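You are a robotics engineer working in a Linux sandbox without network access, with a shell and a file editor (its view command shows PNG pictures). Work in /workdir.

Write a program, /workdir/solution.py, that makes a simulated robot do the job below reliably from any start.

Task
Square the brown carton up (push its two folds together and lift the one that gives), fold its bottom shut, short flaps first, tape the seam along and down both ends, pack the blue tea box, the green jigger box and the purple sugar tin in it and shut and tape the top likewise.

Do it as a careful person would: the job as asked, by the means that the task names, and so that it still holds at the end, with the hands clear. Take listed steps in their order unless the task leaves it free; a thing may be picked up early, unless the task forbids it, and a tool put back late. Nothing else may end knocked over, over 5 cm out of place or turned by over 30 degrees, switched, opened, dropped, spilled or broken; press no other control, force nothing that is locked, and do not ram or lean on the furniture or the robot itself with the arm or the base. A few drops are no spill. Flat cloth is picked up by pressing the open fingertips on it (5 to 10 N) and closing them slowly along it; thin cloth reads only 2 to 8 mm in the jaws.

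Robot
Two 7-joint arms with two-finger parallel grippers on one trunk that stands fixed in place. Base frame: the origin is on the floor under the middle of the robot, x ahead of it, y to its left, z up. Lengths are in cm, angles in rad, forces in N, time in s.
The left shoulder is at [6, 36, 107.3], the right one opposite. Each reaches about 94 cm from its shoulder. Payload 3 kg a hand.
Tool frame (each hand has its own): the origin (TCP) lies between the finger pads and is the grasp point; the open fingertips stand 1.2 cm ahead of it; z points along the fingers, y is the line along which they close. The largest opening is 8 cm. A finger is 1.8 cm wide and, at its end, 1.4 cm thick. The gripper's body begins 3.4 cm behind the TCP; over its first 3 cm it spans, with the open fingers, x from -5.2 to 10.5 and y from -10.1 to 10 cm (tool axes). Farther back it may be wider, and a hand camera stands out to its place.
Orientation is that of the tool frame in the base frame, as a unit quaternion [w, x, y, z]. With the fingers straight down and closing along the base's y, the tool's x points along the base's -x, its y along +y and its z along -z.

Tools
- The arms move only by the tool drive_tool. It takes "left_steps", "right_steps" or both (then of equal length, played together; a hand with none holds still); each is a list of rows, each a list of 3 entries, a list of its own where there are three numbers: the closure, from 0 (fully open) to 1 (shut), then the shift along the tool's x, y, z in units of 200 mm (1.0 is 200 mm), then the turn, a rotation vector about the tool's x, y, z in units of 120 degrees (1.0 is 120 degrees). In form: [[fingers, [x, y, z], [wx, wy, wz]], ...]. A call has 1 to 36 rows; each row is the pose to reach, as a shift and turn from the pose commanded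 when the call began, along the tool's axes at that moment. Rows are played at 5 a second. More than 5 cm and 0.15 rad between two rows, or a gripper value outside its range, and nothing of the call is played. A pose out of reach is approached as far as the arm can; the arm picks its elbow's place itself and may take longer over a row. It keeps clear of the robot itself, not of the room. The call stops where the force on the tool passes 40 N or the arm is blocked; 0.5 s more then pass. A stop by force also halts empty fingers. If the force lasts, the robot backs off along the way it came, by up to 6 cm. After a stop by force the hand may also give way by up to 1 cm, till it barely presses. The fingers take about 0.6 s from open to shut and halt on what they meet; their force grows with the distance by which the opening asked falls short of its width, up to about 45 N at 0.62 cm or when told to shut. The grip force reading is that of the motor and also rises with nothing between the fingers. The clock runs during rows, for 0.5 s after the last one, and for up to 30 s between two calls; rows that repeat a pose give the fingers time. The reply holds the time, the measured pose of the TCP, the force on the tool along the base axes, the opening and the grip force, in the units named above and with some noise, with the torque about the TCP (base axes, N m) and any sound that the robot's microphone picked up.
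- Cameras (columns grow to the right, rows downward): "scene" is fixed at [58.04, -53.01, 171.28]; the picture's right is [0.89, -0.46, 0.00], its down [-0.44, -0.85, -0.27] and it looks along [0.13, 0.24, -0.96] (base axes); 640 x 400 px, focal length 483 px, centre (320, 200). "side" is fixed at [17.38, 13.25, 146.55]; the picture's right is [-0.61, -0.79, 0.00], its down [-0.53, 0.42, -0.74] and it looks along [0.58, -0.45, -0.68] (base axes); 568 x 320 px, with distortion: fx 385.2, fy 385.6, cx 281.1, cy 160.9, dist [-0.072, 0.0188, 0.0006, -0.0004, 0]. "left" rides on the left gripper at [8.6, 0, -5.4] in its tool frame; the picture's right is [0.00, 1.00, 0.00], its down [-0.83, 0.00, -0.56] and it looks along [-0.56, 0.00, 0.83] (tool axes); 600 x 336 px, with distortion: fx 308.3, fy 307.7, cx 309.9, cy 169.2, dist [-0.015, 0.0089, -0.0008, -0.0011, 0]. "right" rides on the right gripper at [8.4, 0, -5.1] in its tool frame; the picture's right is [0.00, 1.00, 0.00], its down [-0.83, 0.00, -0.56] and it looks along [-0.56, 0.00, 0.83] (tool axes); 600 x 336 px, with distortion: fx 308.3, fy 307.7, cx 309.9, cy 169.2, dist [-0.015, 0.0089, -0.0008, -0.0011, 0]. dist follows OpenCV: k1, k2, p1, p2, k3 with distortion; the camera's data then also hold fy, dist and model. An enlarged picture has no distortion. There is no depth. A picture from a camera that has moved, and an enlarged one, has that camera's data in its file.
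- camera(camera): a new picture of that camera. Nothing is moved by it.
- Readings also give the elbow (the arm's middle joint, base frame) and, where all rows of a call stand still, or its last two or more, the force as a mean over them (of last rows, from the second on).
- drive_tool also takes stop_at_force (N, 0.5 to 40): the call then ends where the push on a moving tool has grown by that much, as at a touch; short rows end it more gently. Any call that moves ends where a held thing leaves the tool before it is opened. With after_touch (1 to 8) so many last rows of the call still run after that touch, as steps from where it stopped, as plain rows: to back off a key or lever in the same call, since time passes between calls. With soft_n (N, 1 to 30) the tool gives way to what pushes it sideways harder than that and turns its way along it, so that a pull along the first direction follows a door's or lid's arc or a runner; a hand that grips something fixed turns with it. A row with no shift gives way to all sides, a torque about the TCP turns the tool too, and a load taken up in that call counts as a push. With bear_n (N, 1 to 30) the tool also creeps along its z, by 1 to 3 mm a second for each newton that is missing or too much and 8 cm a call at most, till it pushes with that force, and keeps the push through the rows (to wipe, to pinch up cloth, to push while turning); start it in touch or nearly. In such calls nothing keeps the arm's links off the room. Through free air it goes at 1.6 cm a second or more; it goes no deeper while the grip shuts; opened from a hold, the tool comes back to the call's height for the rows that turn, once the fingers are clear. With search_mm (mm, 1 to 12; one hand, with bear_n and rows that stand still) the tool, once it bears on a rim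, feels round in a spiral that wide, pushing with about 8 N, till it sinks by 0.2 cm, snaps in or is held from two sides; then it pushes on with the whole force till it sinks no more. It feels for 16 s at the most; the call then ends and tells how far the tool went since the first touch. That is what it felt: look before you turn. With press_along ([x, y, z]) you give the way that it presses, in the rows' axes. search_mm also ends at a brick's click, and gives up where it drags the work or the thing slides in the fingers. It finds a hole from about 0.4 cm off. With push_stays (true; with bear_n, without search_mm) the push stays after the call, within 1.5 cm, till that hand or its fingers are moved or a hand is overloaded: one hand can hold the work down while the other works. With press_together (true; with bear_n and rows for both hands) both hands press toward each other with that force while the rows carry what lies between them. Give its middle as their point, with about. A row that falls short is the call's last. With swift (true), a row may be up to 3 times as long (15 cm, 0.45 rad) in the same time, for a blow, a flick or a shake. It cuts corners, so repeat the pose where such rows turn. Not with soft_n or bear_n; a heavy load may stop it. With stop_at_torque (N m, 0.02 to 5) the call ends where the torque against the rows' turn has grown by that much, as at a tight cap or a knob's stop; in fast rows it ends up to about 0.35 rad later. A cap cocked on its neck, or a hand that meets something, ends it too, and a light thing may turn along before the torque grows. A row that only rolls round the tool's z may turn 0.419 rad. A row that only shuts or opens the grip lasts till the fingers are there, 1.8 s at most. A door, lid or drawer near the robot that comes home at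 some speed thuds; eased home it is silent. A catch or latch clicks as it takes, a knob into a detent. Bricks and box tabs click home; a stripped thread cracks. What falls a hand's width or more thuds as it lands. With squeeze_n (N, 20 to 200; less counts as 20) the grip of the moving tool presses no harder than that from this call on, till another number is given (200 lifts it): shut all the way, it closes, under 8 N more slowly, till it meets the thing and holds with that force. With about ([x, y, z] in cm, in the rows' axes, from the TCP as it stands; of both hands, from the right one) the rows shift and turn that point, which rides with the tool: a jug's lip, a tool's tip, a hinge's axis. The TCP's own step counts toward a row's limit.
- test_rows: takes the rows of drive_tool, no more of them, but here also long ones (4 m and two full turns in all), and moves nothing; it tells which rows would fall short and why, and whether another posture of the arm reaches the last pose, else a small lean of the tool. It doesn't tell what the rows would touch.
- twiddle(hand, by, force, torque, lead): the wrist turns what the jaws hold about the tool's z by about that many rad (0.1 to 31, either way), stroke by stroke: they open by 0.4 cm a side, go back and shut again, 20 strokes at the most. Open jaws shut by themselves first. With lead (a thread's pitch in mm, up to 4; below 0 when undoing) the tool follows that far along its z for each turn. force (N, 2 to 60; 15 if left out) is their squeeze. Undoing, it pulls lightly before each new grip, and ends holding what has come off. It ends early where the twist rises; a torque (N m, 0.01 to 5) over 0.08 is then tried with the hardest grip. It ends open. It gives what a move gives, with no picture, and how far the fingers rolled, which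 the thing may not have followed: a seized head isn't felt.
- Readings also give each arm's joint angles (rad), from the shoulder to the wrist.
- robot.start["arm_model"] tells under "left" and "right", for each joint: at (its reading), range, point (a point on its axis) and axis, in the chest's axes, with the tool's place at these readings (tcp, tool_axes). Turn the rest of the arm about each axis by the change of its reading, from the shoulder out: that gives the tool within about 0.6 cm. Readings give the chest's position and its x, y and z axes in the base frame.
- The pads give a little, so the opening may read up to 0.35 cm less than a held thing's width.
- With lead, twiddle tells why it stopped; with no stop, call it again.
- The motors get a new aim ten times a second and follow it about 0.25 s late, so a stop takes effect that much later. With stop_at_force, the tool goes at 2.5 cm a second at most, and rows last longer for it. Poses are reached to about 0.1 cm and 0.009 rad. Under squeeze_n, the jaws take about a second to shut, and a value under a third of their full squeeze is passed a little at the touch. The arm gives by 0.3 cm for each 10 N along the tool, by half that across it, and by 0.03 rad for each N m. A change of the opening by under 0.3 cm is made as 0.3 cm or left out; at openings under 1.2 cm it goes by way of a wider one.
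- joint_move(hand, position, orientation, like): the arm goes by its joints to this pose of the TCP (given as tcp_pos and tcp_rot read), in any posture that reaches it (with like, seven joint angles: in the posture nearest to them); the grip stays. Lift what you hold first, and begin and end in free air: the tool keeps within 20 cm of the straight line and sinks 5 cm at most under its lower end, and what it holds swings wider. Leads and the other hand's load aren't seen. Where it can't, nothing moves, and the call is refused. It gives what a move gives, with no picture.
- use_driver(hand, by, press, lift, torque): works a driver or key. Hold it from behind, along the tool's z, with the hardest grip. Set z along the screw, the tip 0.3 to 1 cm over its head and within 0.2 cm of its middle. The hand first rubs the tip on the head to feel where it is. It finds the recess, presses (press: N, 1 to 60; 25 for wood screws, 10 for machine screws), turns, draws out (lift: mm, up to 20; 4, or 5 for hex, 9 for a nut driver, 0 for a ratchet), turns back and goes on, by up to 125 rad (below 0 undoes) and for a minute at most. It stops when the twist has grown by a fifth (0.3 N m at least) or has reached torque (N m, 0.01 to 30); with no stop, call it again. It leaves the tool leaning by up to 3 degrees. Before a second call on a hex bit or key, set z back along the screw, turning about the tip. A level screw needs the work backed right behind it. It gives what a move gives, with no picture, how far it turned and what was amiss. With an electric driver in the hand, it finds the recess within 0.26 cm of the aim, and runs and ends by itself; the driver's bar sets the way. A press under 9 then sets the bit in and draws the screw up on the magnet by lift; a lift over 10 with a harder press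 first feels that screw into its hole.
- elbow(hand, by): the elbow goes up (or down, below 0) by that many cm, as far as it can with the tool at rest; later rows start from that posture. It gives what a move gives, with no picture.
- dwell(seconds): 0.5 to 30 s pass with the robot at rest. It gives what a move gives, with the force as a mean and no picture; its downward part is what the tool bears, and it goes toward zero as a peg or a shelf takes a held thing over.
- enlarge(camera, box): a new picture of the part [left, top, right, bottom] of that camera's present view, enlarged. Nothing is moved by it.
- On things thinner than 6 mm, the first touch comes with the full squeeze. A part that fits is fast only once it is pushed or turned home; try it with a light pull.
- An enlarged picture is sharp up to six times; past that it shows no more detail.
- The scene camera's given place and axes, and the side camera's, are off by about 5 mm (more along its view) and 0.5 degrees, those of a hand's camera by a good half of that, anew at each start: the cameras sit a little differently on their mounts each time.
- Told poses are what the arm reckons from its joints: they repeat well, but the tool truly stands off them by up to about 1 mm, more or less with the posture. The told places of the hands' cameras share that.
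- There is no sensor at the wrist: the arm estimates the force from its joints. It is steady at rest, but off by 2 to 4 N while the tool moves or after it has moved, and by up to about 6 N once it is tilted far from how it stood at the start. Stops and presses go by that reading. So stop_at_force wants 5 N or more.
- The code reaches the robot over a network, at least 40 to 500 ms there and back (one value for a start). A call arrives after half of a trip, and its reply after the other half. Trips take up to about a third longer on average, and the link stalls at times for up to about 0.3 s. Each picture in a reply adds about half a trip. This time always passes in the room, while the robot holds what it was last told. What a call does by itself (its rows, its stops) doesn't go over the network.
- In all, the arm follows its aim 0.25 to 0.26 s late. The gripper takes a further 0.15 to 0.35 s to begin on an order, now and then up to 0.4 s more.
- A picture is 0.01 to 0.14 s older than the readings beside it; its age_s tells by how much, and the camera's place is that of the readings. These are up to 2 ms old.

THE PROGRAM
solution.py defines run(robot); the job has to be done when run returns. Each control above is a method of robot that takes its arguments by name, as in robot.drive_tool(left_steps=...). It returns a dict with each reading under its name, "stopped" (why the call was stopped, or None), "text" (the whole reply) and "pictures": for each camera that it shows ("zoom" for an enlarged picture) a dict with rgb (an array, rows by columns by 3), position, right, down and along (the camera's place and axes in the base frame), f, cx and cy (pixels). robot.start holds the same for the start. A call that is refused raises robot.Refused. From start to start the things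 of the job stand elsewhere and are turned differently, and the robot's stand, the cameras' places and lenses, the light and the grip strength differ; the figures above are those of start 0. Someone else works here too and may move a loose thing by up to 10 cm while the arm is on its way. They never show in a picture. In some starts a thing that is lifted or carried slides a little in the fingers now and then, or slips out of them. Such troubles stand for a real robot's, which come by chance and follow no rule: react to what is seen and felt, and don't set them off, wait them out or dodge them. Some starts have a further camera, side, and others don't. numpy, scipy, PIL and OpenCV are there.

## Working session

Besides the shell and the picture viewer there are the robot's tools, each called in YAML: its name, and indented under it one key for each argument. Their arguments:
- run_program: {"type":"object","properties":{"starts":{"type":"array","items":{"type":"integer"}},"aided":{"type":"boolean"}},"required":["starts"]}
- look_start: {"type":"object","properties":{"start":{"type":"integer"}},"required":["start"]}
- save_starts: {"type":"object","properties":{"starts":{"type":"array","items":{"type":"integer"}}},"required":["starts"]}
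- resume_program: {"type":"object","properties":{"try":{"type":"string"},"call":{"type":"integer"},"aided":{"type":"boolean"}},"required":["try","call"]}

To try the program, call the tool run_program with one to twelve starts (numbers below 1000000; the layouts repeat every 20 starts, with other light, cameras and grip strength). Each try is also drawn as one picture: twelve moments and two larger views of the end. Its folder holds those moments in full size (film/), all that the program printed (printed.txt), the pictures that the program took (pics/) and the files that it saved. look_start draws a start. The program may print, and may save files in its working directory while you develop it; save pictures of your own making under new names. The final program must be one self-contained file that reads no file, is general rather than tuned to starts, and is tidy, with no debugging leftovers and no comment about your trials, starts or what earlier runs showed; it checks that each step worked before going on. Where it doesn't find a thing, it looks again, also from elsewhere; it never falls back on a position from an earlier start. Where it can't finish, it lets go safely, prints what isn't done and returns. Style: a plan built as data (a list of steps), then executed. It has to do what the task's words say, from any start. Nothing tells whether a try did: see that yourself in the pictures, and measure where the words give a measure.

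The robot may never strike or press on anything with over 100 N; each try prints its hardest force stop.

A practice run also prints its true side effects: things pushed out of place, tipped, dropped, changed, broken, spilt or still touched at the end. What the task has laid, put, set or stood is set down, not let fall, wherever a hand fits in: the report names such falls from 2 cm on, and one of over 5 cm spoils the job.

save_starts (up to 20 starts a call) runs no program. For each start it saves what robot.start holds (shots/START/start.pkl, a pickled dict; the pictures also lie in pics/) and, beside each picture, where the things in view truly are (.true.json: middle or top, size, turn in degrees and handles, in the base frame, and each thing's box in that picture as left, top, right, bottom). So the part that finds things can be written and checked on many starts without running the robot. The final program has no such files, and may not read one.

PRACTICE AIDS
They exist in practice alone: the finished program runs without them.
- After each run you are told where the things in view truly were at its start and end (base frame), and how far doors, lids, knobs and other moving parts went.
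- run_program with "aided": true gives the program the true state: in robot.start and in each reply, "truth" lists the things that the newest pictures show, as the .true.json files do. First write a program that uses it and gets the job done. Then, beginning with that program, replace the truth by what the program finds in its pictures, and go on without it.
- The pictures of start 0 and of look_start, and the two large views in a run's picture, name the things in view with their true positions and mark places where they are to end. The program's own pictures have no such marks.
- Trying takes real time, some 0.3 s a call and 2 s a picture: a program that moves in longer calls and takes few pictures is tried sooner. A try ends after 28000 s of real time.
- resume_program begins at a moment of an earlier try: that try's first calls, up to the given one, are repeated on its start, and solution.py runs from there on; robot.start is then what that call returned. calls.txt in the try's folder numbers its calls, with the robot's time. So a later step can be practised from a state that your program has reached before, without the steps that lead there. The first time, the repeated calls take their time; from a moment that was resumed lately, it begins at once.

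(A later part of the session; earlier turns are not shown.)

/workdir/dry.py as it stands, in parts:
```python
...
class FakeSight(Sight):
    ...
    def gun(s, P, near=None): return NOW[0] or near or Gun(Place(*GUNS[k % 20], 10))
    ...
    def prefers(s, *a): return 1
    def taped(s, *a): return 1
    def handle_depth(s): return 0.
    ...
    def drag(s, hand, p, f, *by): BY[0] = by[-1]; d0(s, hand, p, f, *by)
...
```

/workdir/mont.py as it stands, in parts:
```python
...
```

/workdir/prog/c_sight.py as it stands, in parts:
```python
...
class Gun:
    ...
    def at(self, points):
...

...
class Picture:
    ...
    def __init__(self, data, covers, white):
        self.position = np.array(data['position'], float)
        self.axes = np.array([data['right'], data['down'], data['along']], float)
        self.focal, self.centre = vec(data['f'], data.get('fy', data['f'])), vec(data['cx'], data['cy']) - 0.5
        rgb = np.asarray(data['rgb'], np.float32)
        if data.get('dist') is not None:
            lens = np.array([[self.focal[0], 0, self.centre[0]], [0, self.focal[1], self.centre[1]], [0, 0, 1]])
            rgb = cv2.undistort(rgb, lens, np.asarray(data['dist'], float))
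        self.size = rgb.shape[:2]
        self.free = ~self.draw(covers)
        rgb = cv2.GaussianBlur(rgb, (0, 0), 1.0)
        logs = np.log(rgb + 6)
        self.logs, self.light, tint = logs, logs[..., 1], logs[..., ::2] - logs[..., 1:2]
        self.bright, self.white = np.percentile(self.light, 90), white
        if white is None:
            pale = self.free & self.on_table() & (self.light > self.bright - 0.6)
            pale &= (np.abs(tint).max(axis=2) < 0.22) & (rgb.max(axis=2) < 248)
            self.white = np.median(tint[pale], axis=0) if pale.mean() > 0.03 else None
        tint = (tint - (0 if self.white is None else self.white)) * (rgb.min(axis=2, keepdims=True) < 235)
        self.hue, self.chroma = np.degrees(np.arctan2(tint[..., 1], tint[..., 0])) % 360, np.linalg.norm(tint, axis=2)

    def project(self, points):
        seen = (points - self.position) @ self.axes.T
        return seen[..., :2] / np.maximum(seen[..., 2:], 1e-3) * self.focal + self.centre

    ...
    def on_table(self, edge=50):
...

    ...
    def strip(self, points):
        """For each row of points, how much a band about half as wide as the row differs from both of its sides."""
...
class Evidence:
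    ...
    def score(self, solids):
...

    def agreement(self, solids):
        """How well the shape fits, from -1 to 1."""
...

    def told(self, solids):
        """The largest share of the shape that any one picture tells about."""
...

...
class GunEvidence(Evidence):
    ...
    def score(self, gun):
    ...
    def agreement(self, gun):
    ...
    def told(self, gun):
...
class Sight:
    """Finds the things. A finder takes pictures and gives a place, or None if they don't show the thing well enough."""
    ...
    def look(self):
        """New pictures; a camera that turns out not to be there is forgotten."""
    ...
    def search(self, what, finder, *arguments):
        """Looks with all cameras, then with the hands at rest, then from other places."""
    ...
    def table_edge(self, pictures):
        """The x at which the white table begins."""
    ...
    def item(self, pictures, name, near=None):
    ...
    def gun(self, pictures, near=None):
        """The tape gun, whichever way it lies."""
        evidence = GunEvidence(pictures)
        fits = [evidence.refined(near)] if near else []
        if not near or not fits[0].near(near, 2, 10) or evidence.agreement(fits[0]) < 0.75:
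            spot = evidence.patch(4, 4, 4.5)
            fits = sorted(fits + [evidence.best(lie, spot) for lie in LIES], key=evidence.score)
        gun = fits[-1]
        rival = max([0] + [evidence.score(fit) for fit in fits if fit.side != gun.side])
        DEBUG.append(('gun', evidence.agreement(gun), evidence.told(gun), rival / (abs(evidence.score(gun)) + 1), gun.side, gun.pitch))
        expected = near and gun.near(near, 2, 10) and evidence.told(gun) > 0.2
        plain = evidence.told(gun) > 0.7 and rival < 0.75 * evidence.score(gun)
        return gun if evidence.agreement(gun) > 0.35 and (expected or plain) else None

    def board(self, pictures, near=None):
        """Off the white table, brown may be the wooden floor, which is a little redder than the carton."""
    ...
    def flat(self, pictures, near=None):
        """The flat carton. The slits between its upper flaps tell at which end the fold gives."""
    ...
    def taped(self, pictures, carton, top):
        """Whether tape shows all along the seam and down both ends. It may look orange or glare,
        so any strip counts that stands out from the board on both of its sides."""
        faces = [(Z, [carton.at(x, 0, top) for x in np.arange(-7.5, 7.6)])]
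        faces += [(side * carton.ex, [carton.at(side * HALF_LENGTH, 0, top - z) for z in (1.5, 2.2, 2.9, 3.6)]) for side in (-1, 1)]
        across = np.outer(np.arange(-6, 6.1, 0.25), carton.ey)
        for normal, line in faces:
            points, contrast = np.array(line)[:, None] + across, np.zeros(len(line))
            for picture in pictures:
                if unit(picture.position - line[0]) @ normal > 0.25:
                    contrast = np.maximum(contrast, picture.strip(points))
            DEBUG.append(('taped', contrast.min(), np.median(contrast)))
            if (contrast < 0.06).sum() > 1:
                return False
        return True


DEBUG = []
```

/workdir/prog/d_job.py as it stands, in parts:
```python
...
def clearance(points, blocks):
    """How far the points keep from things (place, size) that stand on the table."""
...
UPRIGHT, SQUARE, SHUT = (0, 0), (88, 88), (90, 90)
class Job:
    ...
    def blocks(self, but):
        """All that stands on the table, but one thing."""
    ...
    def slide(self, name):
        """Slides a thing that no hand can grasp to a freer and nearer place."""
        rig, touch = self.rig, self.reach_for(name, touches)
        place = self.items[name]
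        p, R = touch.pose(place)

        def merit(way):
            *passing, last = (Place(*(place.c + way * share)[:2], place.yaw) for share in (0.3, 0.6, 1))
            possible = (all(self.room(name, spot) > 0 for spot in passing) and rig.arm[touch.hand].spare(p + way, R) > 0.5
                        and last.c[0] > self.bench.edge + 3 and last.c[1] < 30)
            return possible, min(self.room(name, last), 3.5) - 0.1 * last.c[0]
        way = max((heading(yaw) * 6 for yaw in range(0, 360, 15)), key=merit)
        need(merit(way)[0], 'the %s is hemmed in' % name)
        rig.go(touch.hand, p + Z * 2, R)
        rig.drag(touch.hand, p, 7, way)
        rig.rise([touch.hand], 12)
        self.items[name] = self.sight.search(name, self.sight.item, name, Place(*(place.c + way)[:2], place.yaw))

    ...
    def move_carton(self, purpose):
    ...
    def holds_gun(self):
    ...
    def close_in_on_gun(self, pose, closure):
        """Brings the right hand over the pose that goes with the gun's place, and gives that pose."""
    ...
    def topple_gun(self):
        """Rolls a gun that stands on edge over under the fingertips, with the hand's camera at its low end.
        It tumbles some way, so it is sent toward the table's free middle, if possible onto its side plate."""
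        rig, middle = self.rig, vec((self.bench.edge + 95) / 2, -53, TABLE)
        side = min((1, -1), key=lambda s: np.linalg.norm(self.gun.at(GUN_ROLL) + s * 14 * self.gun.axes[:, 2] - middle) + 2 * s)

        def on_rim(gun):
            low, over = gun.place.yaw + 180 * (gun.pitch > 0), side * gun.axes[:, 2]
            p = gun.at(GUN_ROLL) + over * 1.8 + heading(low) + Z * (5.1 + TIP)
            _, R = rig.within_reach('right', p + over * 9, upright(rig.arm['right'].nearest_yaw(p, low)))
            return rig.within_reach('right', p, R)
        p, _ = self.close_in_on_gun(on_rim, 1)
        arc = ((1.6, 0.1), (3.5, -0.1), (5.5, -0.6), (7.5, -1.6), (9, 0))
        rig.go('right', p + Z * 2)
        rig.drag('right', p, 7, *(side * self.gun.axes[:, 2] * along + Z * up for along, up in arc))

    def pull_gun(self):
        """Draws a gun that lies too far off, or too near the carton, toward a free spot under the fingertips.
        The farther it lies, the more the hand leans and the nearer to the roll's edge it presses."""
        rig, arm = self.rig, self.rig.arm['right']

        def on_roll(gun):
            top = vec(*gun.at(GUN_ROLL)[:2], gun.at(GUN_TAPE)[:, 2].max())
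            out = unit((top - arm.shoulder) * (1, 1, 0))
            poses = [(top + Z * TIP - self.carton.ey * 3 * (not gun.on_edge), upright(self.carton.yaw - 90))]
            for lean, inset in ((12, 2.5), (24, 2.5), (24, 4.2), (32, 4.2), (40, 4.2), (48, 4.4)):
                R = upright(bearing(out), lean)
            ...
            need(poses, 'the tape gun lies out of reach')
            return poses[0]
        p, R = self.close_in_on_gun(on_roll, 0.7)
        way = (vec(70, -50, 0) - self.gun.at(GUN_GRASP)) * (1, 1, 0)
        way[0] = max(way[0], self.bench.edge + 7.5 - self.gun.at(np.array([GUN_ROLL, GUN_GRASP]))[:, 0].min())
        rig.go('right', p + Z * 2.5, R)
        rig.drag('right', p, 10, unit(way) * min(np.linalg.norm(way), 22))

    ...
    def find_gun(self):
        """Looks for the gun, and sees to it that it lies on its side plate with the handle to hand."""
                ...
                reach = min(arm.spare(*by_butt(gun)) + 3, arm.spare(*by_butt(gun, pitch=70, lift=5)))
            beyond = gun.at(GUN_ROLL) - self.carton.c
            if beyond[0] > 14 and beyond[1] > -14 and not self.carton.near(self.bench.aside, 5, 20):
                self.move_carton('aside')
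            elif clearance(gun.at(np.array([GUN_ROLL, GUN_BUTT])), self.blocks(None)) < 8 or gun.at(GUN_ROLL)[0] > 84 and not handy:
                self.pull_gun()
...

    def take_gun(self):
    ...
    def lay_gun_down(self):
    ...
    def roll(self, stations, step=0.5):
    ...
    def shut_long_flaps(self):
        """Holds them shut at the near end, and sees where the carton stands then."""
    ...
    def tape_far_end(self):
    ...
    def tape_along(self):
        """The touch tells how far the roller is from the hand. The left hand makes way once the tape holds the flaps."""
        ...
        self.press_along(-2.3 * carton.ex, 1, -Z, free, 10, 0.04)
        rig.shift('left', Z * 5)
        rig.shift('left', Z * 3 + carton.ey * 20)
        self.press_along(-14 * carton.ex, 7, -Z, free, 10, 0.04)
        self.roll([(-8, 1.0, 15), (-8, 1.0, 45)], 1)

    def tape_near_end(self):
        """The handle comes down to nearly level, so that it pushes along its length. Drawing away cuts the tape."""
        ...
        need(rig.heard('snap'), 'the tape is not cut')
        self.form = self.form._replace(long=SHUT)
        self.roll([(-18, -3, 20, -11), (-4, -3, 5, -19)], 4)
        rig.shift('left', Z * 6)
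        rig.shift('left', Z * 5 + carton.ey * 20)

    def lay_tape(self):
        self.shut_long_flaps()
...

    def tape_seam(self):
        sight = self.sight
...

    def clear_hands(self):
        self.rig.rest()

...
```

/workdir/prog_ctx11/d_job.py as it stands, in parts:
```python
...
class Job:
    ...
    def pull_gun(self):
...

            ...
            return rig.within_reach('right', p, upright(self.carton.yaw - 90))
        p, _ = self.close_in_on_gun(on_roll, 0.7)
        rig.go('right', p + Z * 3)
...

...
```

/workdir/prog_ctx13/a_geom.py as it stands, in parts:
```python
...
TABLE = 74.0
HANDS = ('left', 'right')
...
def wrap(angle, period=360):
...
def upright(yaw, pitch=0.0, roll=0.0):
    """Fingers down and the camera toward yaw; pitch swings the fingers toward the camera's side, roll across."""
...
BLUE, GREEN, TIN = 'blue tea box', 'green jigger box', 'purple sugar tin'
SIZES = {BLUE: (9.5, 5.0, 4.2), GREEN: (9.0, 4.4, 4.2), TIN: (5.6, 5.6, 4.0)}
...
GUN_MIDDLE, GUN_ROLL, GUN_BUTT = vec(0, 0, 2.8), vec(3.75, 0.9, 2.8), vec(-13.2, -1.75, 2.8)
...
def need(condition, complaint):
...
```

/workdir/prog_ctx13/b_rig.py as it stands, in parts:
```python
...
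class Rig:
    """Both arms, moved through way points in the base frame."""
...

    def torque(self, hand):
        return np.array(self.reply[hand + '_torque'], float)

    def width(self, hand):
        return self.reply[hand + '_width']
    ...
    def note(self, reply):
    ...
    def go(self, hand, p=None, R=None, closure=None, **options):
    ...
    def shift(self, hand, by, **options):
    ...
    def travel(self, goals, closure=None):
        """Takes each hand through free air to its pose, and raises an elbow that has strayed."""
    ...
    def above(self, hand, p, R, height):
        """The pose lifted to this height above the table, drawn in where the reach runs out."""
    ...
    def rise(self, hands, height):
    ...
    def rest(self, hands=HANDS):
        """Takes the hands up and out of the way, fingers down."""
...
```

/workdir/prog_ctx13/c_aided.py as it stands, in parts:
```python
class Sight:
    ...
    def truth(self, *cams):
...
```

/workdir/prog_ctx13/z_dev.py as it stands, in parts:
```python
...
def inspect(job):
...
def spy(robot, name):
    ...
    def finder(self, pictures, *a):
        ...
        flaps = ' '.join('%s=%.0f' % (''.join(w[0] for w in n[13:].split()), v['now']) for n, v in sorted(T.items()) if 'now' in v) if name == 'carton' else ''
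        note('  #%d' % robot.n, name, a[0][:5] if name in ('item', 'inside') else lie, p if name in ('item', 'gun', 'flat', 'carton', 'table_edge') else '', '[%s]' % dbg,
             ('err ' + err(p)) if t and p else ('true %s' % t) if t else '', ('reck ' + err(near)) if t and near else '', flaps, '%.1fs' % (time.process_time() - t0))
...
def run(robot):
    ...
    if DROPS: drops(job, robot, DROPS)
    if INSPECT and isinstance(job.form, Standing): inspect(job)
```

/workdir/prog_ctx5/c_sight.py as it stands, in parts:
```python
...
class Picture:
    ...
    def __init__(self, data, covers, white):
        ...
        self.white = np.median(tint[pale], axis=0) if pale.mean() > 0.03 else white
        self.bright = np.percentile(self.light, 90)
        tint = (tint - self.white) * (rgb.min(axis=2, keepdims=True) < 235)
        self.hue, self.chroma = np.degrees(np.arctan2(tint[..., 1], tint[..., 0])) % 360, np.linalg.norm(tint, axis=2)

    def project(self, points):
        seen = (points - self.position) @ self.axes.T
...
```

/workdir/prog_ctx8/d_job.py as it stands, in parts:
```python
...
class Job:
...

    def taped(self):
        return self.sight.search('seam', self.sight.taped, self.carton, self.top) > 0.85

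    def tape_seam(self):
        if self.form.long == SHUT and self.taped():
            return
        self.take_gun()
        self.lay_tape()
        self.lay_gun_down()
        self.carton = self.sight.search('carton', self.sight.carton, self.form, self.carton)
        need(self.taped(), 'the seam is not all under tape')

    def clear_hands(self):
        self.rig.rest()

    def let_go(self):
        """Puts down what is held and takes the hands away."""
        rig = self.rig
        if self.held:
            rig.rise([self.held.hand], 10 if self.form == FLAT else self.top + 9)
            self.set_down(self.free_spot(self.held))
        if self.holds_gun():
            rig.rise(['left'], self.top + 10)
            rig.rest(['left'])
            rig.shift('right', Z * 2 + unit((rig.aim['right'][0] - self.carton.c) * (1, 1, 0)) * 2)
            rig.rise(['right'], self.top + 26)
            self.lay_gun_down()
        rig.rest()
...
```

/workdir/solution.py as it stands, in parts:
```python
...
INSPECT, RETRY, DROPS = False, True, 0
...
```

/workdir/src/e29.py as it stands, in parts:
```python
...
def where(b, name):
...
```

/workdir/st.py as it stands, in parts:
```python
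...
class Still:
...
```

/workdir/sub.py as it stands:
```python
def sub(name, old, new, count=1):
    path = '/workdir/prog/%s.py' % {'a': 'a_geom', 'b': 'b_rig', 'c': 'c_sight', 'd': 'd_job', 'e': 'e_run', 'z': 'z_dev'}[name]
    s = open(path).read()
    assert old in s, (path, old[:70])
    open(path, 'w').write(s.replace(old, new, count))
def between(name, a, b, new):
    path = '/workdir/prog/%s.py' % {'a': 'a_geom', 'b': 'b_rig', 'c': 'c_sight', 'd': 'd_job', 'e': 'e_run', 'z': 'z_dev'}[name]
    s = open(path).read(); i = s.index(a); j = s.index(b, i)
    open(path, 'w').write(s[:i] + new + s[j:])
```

```bash
cd /workdir && python3 - <<'E'
from sub import *
between('d', "    def tape_seam(self):", "    def clear_hands(self):", '''    def taped(self):
        """Brings a hand's camera to each end of the carton, and checks the whole strip."""
        rig, sight = self.rig, self.sight
        carton = self.carton = sight.search('carton', sight.carton, self.form, self.carton)
        views = {'left': (carton.at(-21, 3), upright(carton.yaw + 165, -20)),
                 'right': (carton.at(14.2, -6.2), upright(carton.yaw - 55, -8))}
        rig.rise(HANDS, self.top + 11)
        rig.travel({h: rig.above(h, *views[h], self.top + 11) for h in HANDS}, 0)
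        pictures = sight.look()
        rig.rest()
        return sight.taped(pictures, carton, self.top)

    def tape_seam(self):
        if not self.holds_gun():
            if self.form.long == SHUT and self.taped():
                return
            self.find_gun()
            self.move_carton('taping')
            self.take_gun()
        self.shut_long_flaps()
        self.tape_far_end()
        self.tape_along()
        self.tape_near_end()
        self.lay_gun_down()
        need(self.taped(), 'the tape has a gap')

''')
between('d', "    def lay_tape(self):", "    def taped(self):", "")
sub('d', "        self.form = self.form._replace(long=SHUT)\n        self.roll([(-18", "        self.roll([(-18")
sub('d', "        rig.shift('left', Z * 5)\n        rig.shift('left', Z * 3 + carton.ey * 20)\n", "        self.form = self.form._replace(long=SHUT)\n        rig.shift('left', Z * 5)\n        rig.shift('left', Z * 3 + carton.ey * 20)\n")
sub('c', "(contrast < 0.06)", "(contrast < 0.09)")
E
cat > st1.py <<'E'
from st import *
import glob
ks=[int(a) for a in sys.argv[1:] if a.isdigit()] or sorted(int(p.split('/')[-1]) for p in glob.glob('shots/*'))
if 'odd' in sys.argv: ks=ks[1::2]
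if 'even' in sys.argv: ks=ks[::2]
for k in ks:
    r=Still(k); S=Sight(Rig(r)); T={}
    for j in (k%20,k%20+20): T.update(lay.truth(j))
    t=time.time(); P=S.look(); e=S.table_edge(P); S.edge=e or 50; out='%3d e=%s'%(k,e)
    def err(p,n,per):
        d=DEBUG.pop()[1:]; info=' '.join('%.2f'%v for v in np.ravel(d))
        if p is None: return ' | %s NONE (%s)'%(n[:2],info)
        if n not in T: return ' | %s ? %.2f'%(n[:2],d[0])
        return ' | %s %.1f %+.0f %.2f'%(n[:2],np.linalg.norm(p.c[:2]-T[n]['centre'][:2]),wrap(p.yaw-T[n]['yaw'],per),d[0])
    for n in SIZES: out+=err(S.item(P,n),n,180 if n!=TIN else 1e-3)
    out+=err(S.flat(P),'brown carton',360)
    print(out,flush=True)
E
(python3 st1.py odd > v/old1.txt &  python3 st1.py even > v/old2.txt; wait); cat v/old1.txt v/old2.txt | sort -n > v/old.txt; grep -c . v/old.txt; grep -E "NONE|None" v/old.txt | cut -c1-170; grep "^117" v/old.txt
```

```text
80
117 e=52.5 | bl 0.3 +0 0.68 | gr 0.2 +0 0.74 | pu 0.4 +0 0.49 | br 0.5 +0 0.97
```

```bash
cd /workdir && python3 - <<'E'
from sub import *
between('c', "        self.bright, self.white = np.percentile", "        self.hue, self.chroma =", '''        self.bright = np.percentile(self.light, 90)
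        self.white = self.table_tint(rgb, tint) if white is None else white
        tint = tint - (0 if self.white is None else self.white)
        tint = np.where(rgb[..., ::2] < 250, tint, np.maximum(tint, 0)) * (rgb[..., 1:2] < 240)
''')
sub('c', '''    def project(self, points):
''', '''    def table_tint(self, rgb, tint):
        """The tint of the table, if possible from where it is not overexposed; None if too little of it shows."""
        table = self.free & self.on_table()
        if table.mean() < 0.05:
            return None
        brightest = np.percentile(self.light[table], 95)
        rough = np.median(tint[table & (self.light > brightest - 0.2)], axis=0)
        pale = table & (self.light > brightest - 0.6) & (np.abs(tint - rough).max(axis=2) < 0.2) & (rgb.max(axis=2) < 248)
        return np.median(tint[pale], axis=0) if pale.mean() > 0.005 else rough

    def project(self, points):
''')
E
(python3 st1.py odd > v/new1.txt &  python3 st1.py even > v/new2.txt; wait); cat v/new1.txt v/new2.txt | sort -n > v/new.txt; grep -E "NONE|None" v/new.txt | cut -c1-170; python3 - <<'E'
import re,numpy as np
def rd(f):
    o={}
    for l in open(f):
        p=l.split('|'); o[int(p[0].split()[0])]=[[float(v) for v in q.split()[1:]] if '?' not in q and 'NONE' not in q else [np.nan]*3 for q in p[1:]]
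    return o
a,b=rd('v/old.txt'),rd('v/new.txt')
A,B=np.array([a[k] for k in a]),np.array([b[k] for k in a])
print(np.nanmean(np.abs(A),0).round(2).tolist()); print(np.nanmean(np.abs(B),0).round(2).tolist())
print(np.nanmax(np.abs(A[...,:2]),0).tolist(),np.nanmin(A[...,2],0)); print(np.nanmax(np.abs(B[...,:2]),0).tolist(),np.nanmin(B[...,2],0))
for k in a:
    if np.nanmax(np.abs(np.array(a[k])[:,2]-np.array(b[k])[:,2]))>.04: print(k,a[k],b[k])
E
python3 - <<'E'
from st import *
import glob
for k in sorted(int(p.split('/')[-1]) for p in glob.glob('shots/*')):
    r=Still(k); S=Sight(Rig(r)); S.look()
    for c,w in S.white.items():
        if w is None or np.abs(w).max()>0.17: print(k,c,w if w is None else w.round(2),end='; ')
E
```

```text
[[0.29, 0.84, 0.86], [0.33, 1.4, 0.81], [0.34, 0.0, 0.69], [0.34, 0.41, 0.94]]
[[0.29, 0.82, 0.87], [0.33, 1.39, 0.81], [0.34, 0.0, 0.69], [0.34, 0.41, 0.93]]
[[0.9, 4.0], [1.0, 10.0], [1.5, 0.0], [0.9, 2.0]] [0.68 0.6  0.49 0.88]
[[0.9, 4.0], [1.0, 10.0], [1.5, 0.0], [0.9, 2.0]] [0.77 0.6  0.54 0.88]
15 [[0.2, 3.0, 0.7], [0.1, -5.0, 0.6], [0.3, 0.0, 0.65], [0.4, -0.0, 0.94]] [[0.2, 0.0, 0.84], [0.1, -5.0, 0.6], [0.3, 0.0, 0.68], [0.4, -1.0, 0.94]]
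103 [[0.0, 1.0, 0.83], [0.1, 0.0, 0.77], [0.2, -0.0, 0.65], [0.1, -1.0, 0.94]] [[0.0, 1.0, 0.87], [0.1, -1.0, 0.83], [0.2, -0.0, 0.71], [0.2, -1.0, 0.94]]
117 [[0.3, 0.0, 0.68], [0.2, 0.0, 0.74], [0.4, 0.0, 0.49], [0.5, 0.0, 0.97]] [[0.3, 0.0, 0.88], [0.2, 0.0, 0.87], [0.5, 0.0, 0.7], [0.4, -0.0, 0.93]]
151 [[0.1, 0.0, 0.89], [0.2, -2.0, 0.77], [0.3, 0.0, 0.67], [0.3, -1.0, 0.97]] [[0.1, -2.0, 0.9], [0.2, 0.0, 0.81], [0.4, 0.0, 0.72], [0.3, -1.0, 0.96]]
2 left None; 111 left None; 117 scene [ 0.25 -0.19]; 142 left None; 
```

```bash
cd /workdir && python3 - <<'E'
from sub import *
sub('c', "        if table.mean() < 0.05:\n", "        if table.mean() < 0.05 or self.position[2] < TABLE + 30:\n")
sub('c', '''        plain = evidence.told(gun) > 0.7 and rival < 0.75 * evidence.score(gun)
        return gun if evidence.agreement(gun) > 0.35 and (expected or plain) else None
''', '''        plain = evidence.told(gun) > 0.7 and rival < 0.75 * evidence.score(gun)
        least = 0.25 if plain and rival < 0.3 * evidence.score(gun) else 0.35
        return gun if evidence.agreement(gun) > least and (expected or plain) else None
''')
sub('d', "        rig.go('right', p + Z * 2)\n        rig.drag('right', p, 7", "        rig.drag('right', p, 7")
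sub('d', "        p, R = self.close_in_on_gun(on_roll, 0.7)", "        p, _ = self.close_in_on_gun(on_roll, 0.7)")
sub('d', "        rig.go('right', p + Z * 2.5, R)\n", "")
sub('d', "        rig.go(touch.hand, p + Z * 2, R)\n", "")
sub('d', "self.bench.edge + 7.5 -", "self.bench.edge + 5.5 -")
sub('d', '''            beyond = gun.at(GUN_ROLL) - self.carton.c
''', '''            beyond = gun.at(GUN_ROLL) - self.carton.c
            crowded = clearance(gun.at(np.array([GUN_ROLL] if gun.on_edge else [GUN_ROLL, GUN_BUTT])), self.blocks(None)) < 8
''')
sub('d', "            elif clearance(gun.at(np.array([GUN_ROLL, GUN_BUTT])), self.blocks(None)) < 8 or gun.at", "            elif crowded or gun.at")
sub('b', '''    def torque(self, hand):
        return np.array(self.reply[hand + '_torque'], float)

''', '')
sub('z', "    if INSPECT and isinstance(job.form, Standing): inspect(job)", "    if job.carton: print('carton', *np.round(job.carton.c[:2], 2), round(job.carton.yaw, 1))")
sub('z', "        note('  #%d' % robot.n, name,", "        if name == 'taped': dbg += ' at %.2f %.2f %.1f %.2f' % (*a[0].c[:2], a[0].yaw, a[1])\n        note('  #%d' % robot.n, name,")
E
sed -i 's/    def taped(s, \*a): return 1/    def taped(s, *a): return True/' dry.py
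python3 dry.py 0 2 6 11 15 17 19 v | grep -E "START|TROUB| 7 | 18 " | cut -c1-260; python3 dry.py gun | tail -8 | cut -c1-200
```

```text
START 0
  7 tape the bottom: miss 0.03 right 883 [-0.22, 0.05, 0.87, 2.76, 2.54, 1.26, -0.91] | gap 1.3 934 | wrists 28.3 892 | low 6.3 right 748 | margin 0.15 right q4 883 | spare 3.1 right 837
  18 tape the top: miss 0.03 right 883 [-0.13, 0.18, 0.74, 2.73, 2.49, 1.28, -0.71] | gap 1.3 934 | wrists 28.3 892 | low 0.9 right 892 | margin 0.17 right q4 883 | spare 3.1 right 837
START 2
  7 tape the bottom: miss 0.03 right 883 [-0.09, 0.08, 0.77, 2.77, 2.64, 1.24, -1.09] | gap 1.5 934 | wrists 28.1 892 | low 5.6 right 748 | margin 0.15 right q4 883 | spare 1.1 right 246
  18 tape the top: miss 0.03 right 883 [-0.2, 0.05, 0.86, 2.75, 2.58, 1.19, -0.52] | gap 1.5 934 | wrists 28.1 892 | low 1.0 right 892 | margin 0.16 right q4 883 | spare 1.1 right 246
START 6
  7 tape the bottom: miss 0.03 right 883 [-0.18, -0.26, 0.87, 2.78, 2.56, 1.22, -0.16] | gap 1.3 934 | wrists 28.3 892 | low 6.3 right 748 | margin 0.15 right q4 883 | spare 2.7 right 837
  18 tape the top: miss 0.03 right 851 [-0.37, 0.85, 0.11, 1.61, -0.13, 0.69, -0.06] | gap 1.3 934 | wrists 28.3 892 | low 0.9 right 892 | margin 0.17 right q4 883 | spare 2.7 right 837
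START 11
  7 tape the bottom: miss 0.03 right 883 [-0.08, 0.18, 0.71, 2.74, 2.51, 1.29, -1.25] | gap 1.3 934 | wrists 28.3 892 | low 6.3 right 748 | margin 0.15 right q4 883 | spare 3.8 right 837
  18 tape the top: miss 0.03 right 883 [-0.15, 0.18, 0.75, 2.73, 2.49, 1.27, -0.71] | gap 1.3 934 | wrists 28.3 892 | low 0.9 right 892 | margin 0.17 right q4 883 | spare 3.8 right 837
START 15
  7 tape the bottom: miss 0.03 right 963 [0.11, 0.8, 0.16, 1.02, 0.01, 1.34, -1.54] | gap 1.5 934 | wrists 28.1 892 | low 5.6 right 748 | margin 0.26 right q5 883 | spare 0.6 right 246
  18 tape the top: miss 0.03 right 883 [0.01, 0.53, 0.59, 2.51, 2.52, 1.24, -1.43] | gap 1.5 934 | wrists 28.1 892 | low 0.8 left 456 | margin 0.32 right q5 883 | spare 0.6 right 246
START 17
  7 tape the bottom: miss 0.03 right 883 [-0.2, -0.27, 0.89, 2.78, 2.57, 1.23, -0.15] | gap 1.3 934 | wrists 28.3 892 | low 6.3 right 748 | margin 0.15 right q4 883 | spare 3.8 right 837
  18 tape the top: miss 0.03 right 851 [-0.39, 0.78, 0.07, 1.74, -0.08, 0.63, -0.22] | gap 1.3 934 | wrists 28.3 892 | low 0.9 right 892 | margin 0.17 right q4 883 | spare 3.8 right 837
START 19
  7 tape the bottom: miss 0.03 right 883 [-0.13, 0.16, 0.76, 2.75, 2.52, 1.28, -1.17] | gap 1.3 934 | wrists 28.3 892 | low 6.3 right 748 | margin 0.15 right q4 883 | spare 3.7 right 837
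  18 tape the top: miss 0.03 right 851 [-0.39, 0.78, 0.07, 1.73, -0.09, 0.63, -0.22] | gap 1.3 934 | wrists 28.3 892 | low 0.9 right 892 | margin 0.17 right q4 883 | spare 3.7 right 837
(90, 6.5) 92 -10 10 the tape gun lies out of reach ['pull_gun', 'close_in_on_gun', 'close_in'] 
(90, 6.5) 92 -10 70 the tape gun lies out of reach ['pull_gun', 'close_in_on_gun', 'close_in'] 
(-90, 21.5) 94 -28 10 the tape gun lies out of reach ['pull_gun', 'close_in_on_gun', 'close_in'] 
(-90, 21.5) 92 -10 -50 the tape gun lies out of reach ['pull_gun', 'close_in_on_gun', 'close_in'] 
(-90, 21.5) 92 -10 10 the tape gun lies out of reach ['pull_gun', 'close_in_on_gun', 'close_in'] 
(-90, 21.5) 92 -10 70 the tape gun lies out of reach ['pull_gun', 'close_in_on_gun', 'close_in'] 
(-90, -48.5) 92 -10 10 the tape gun lies out of reach ['pull_gun', 'close_in_on_gun', 'close_in'] 
8 of 240
```

```bash
cd /workdir && sed -n '883p;892p;934p' prog/d_job.py; python3 dry.py 0 rows=7 | awk '$NF==934' | awk 'NR%4==0 || NR%4==3' | cut -c1-130 | head -24
```

```text
        self.rig.play({'right': [self.roller(*station) for station in stations]}, step=step)
            rig.shift('right', way / steps + inward * np.clip(lack * give, 0, 0.4), step=0.5)
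        rig.shift('left', Z * 5)
```

```bash
cd /workdir && ./build
```

```text
(no output)
```

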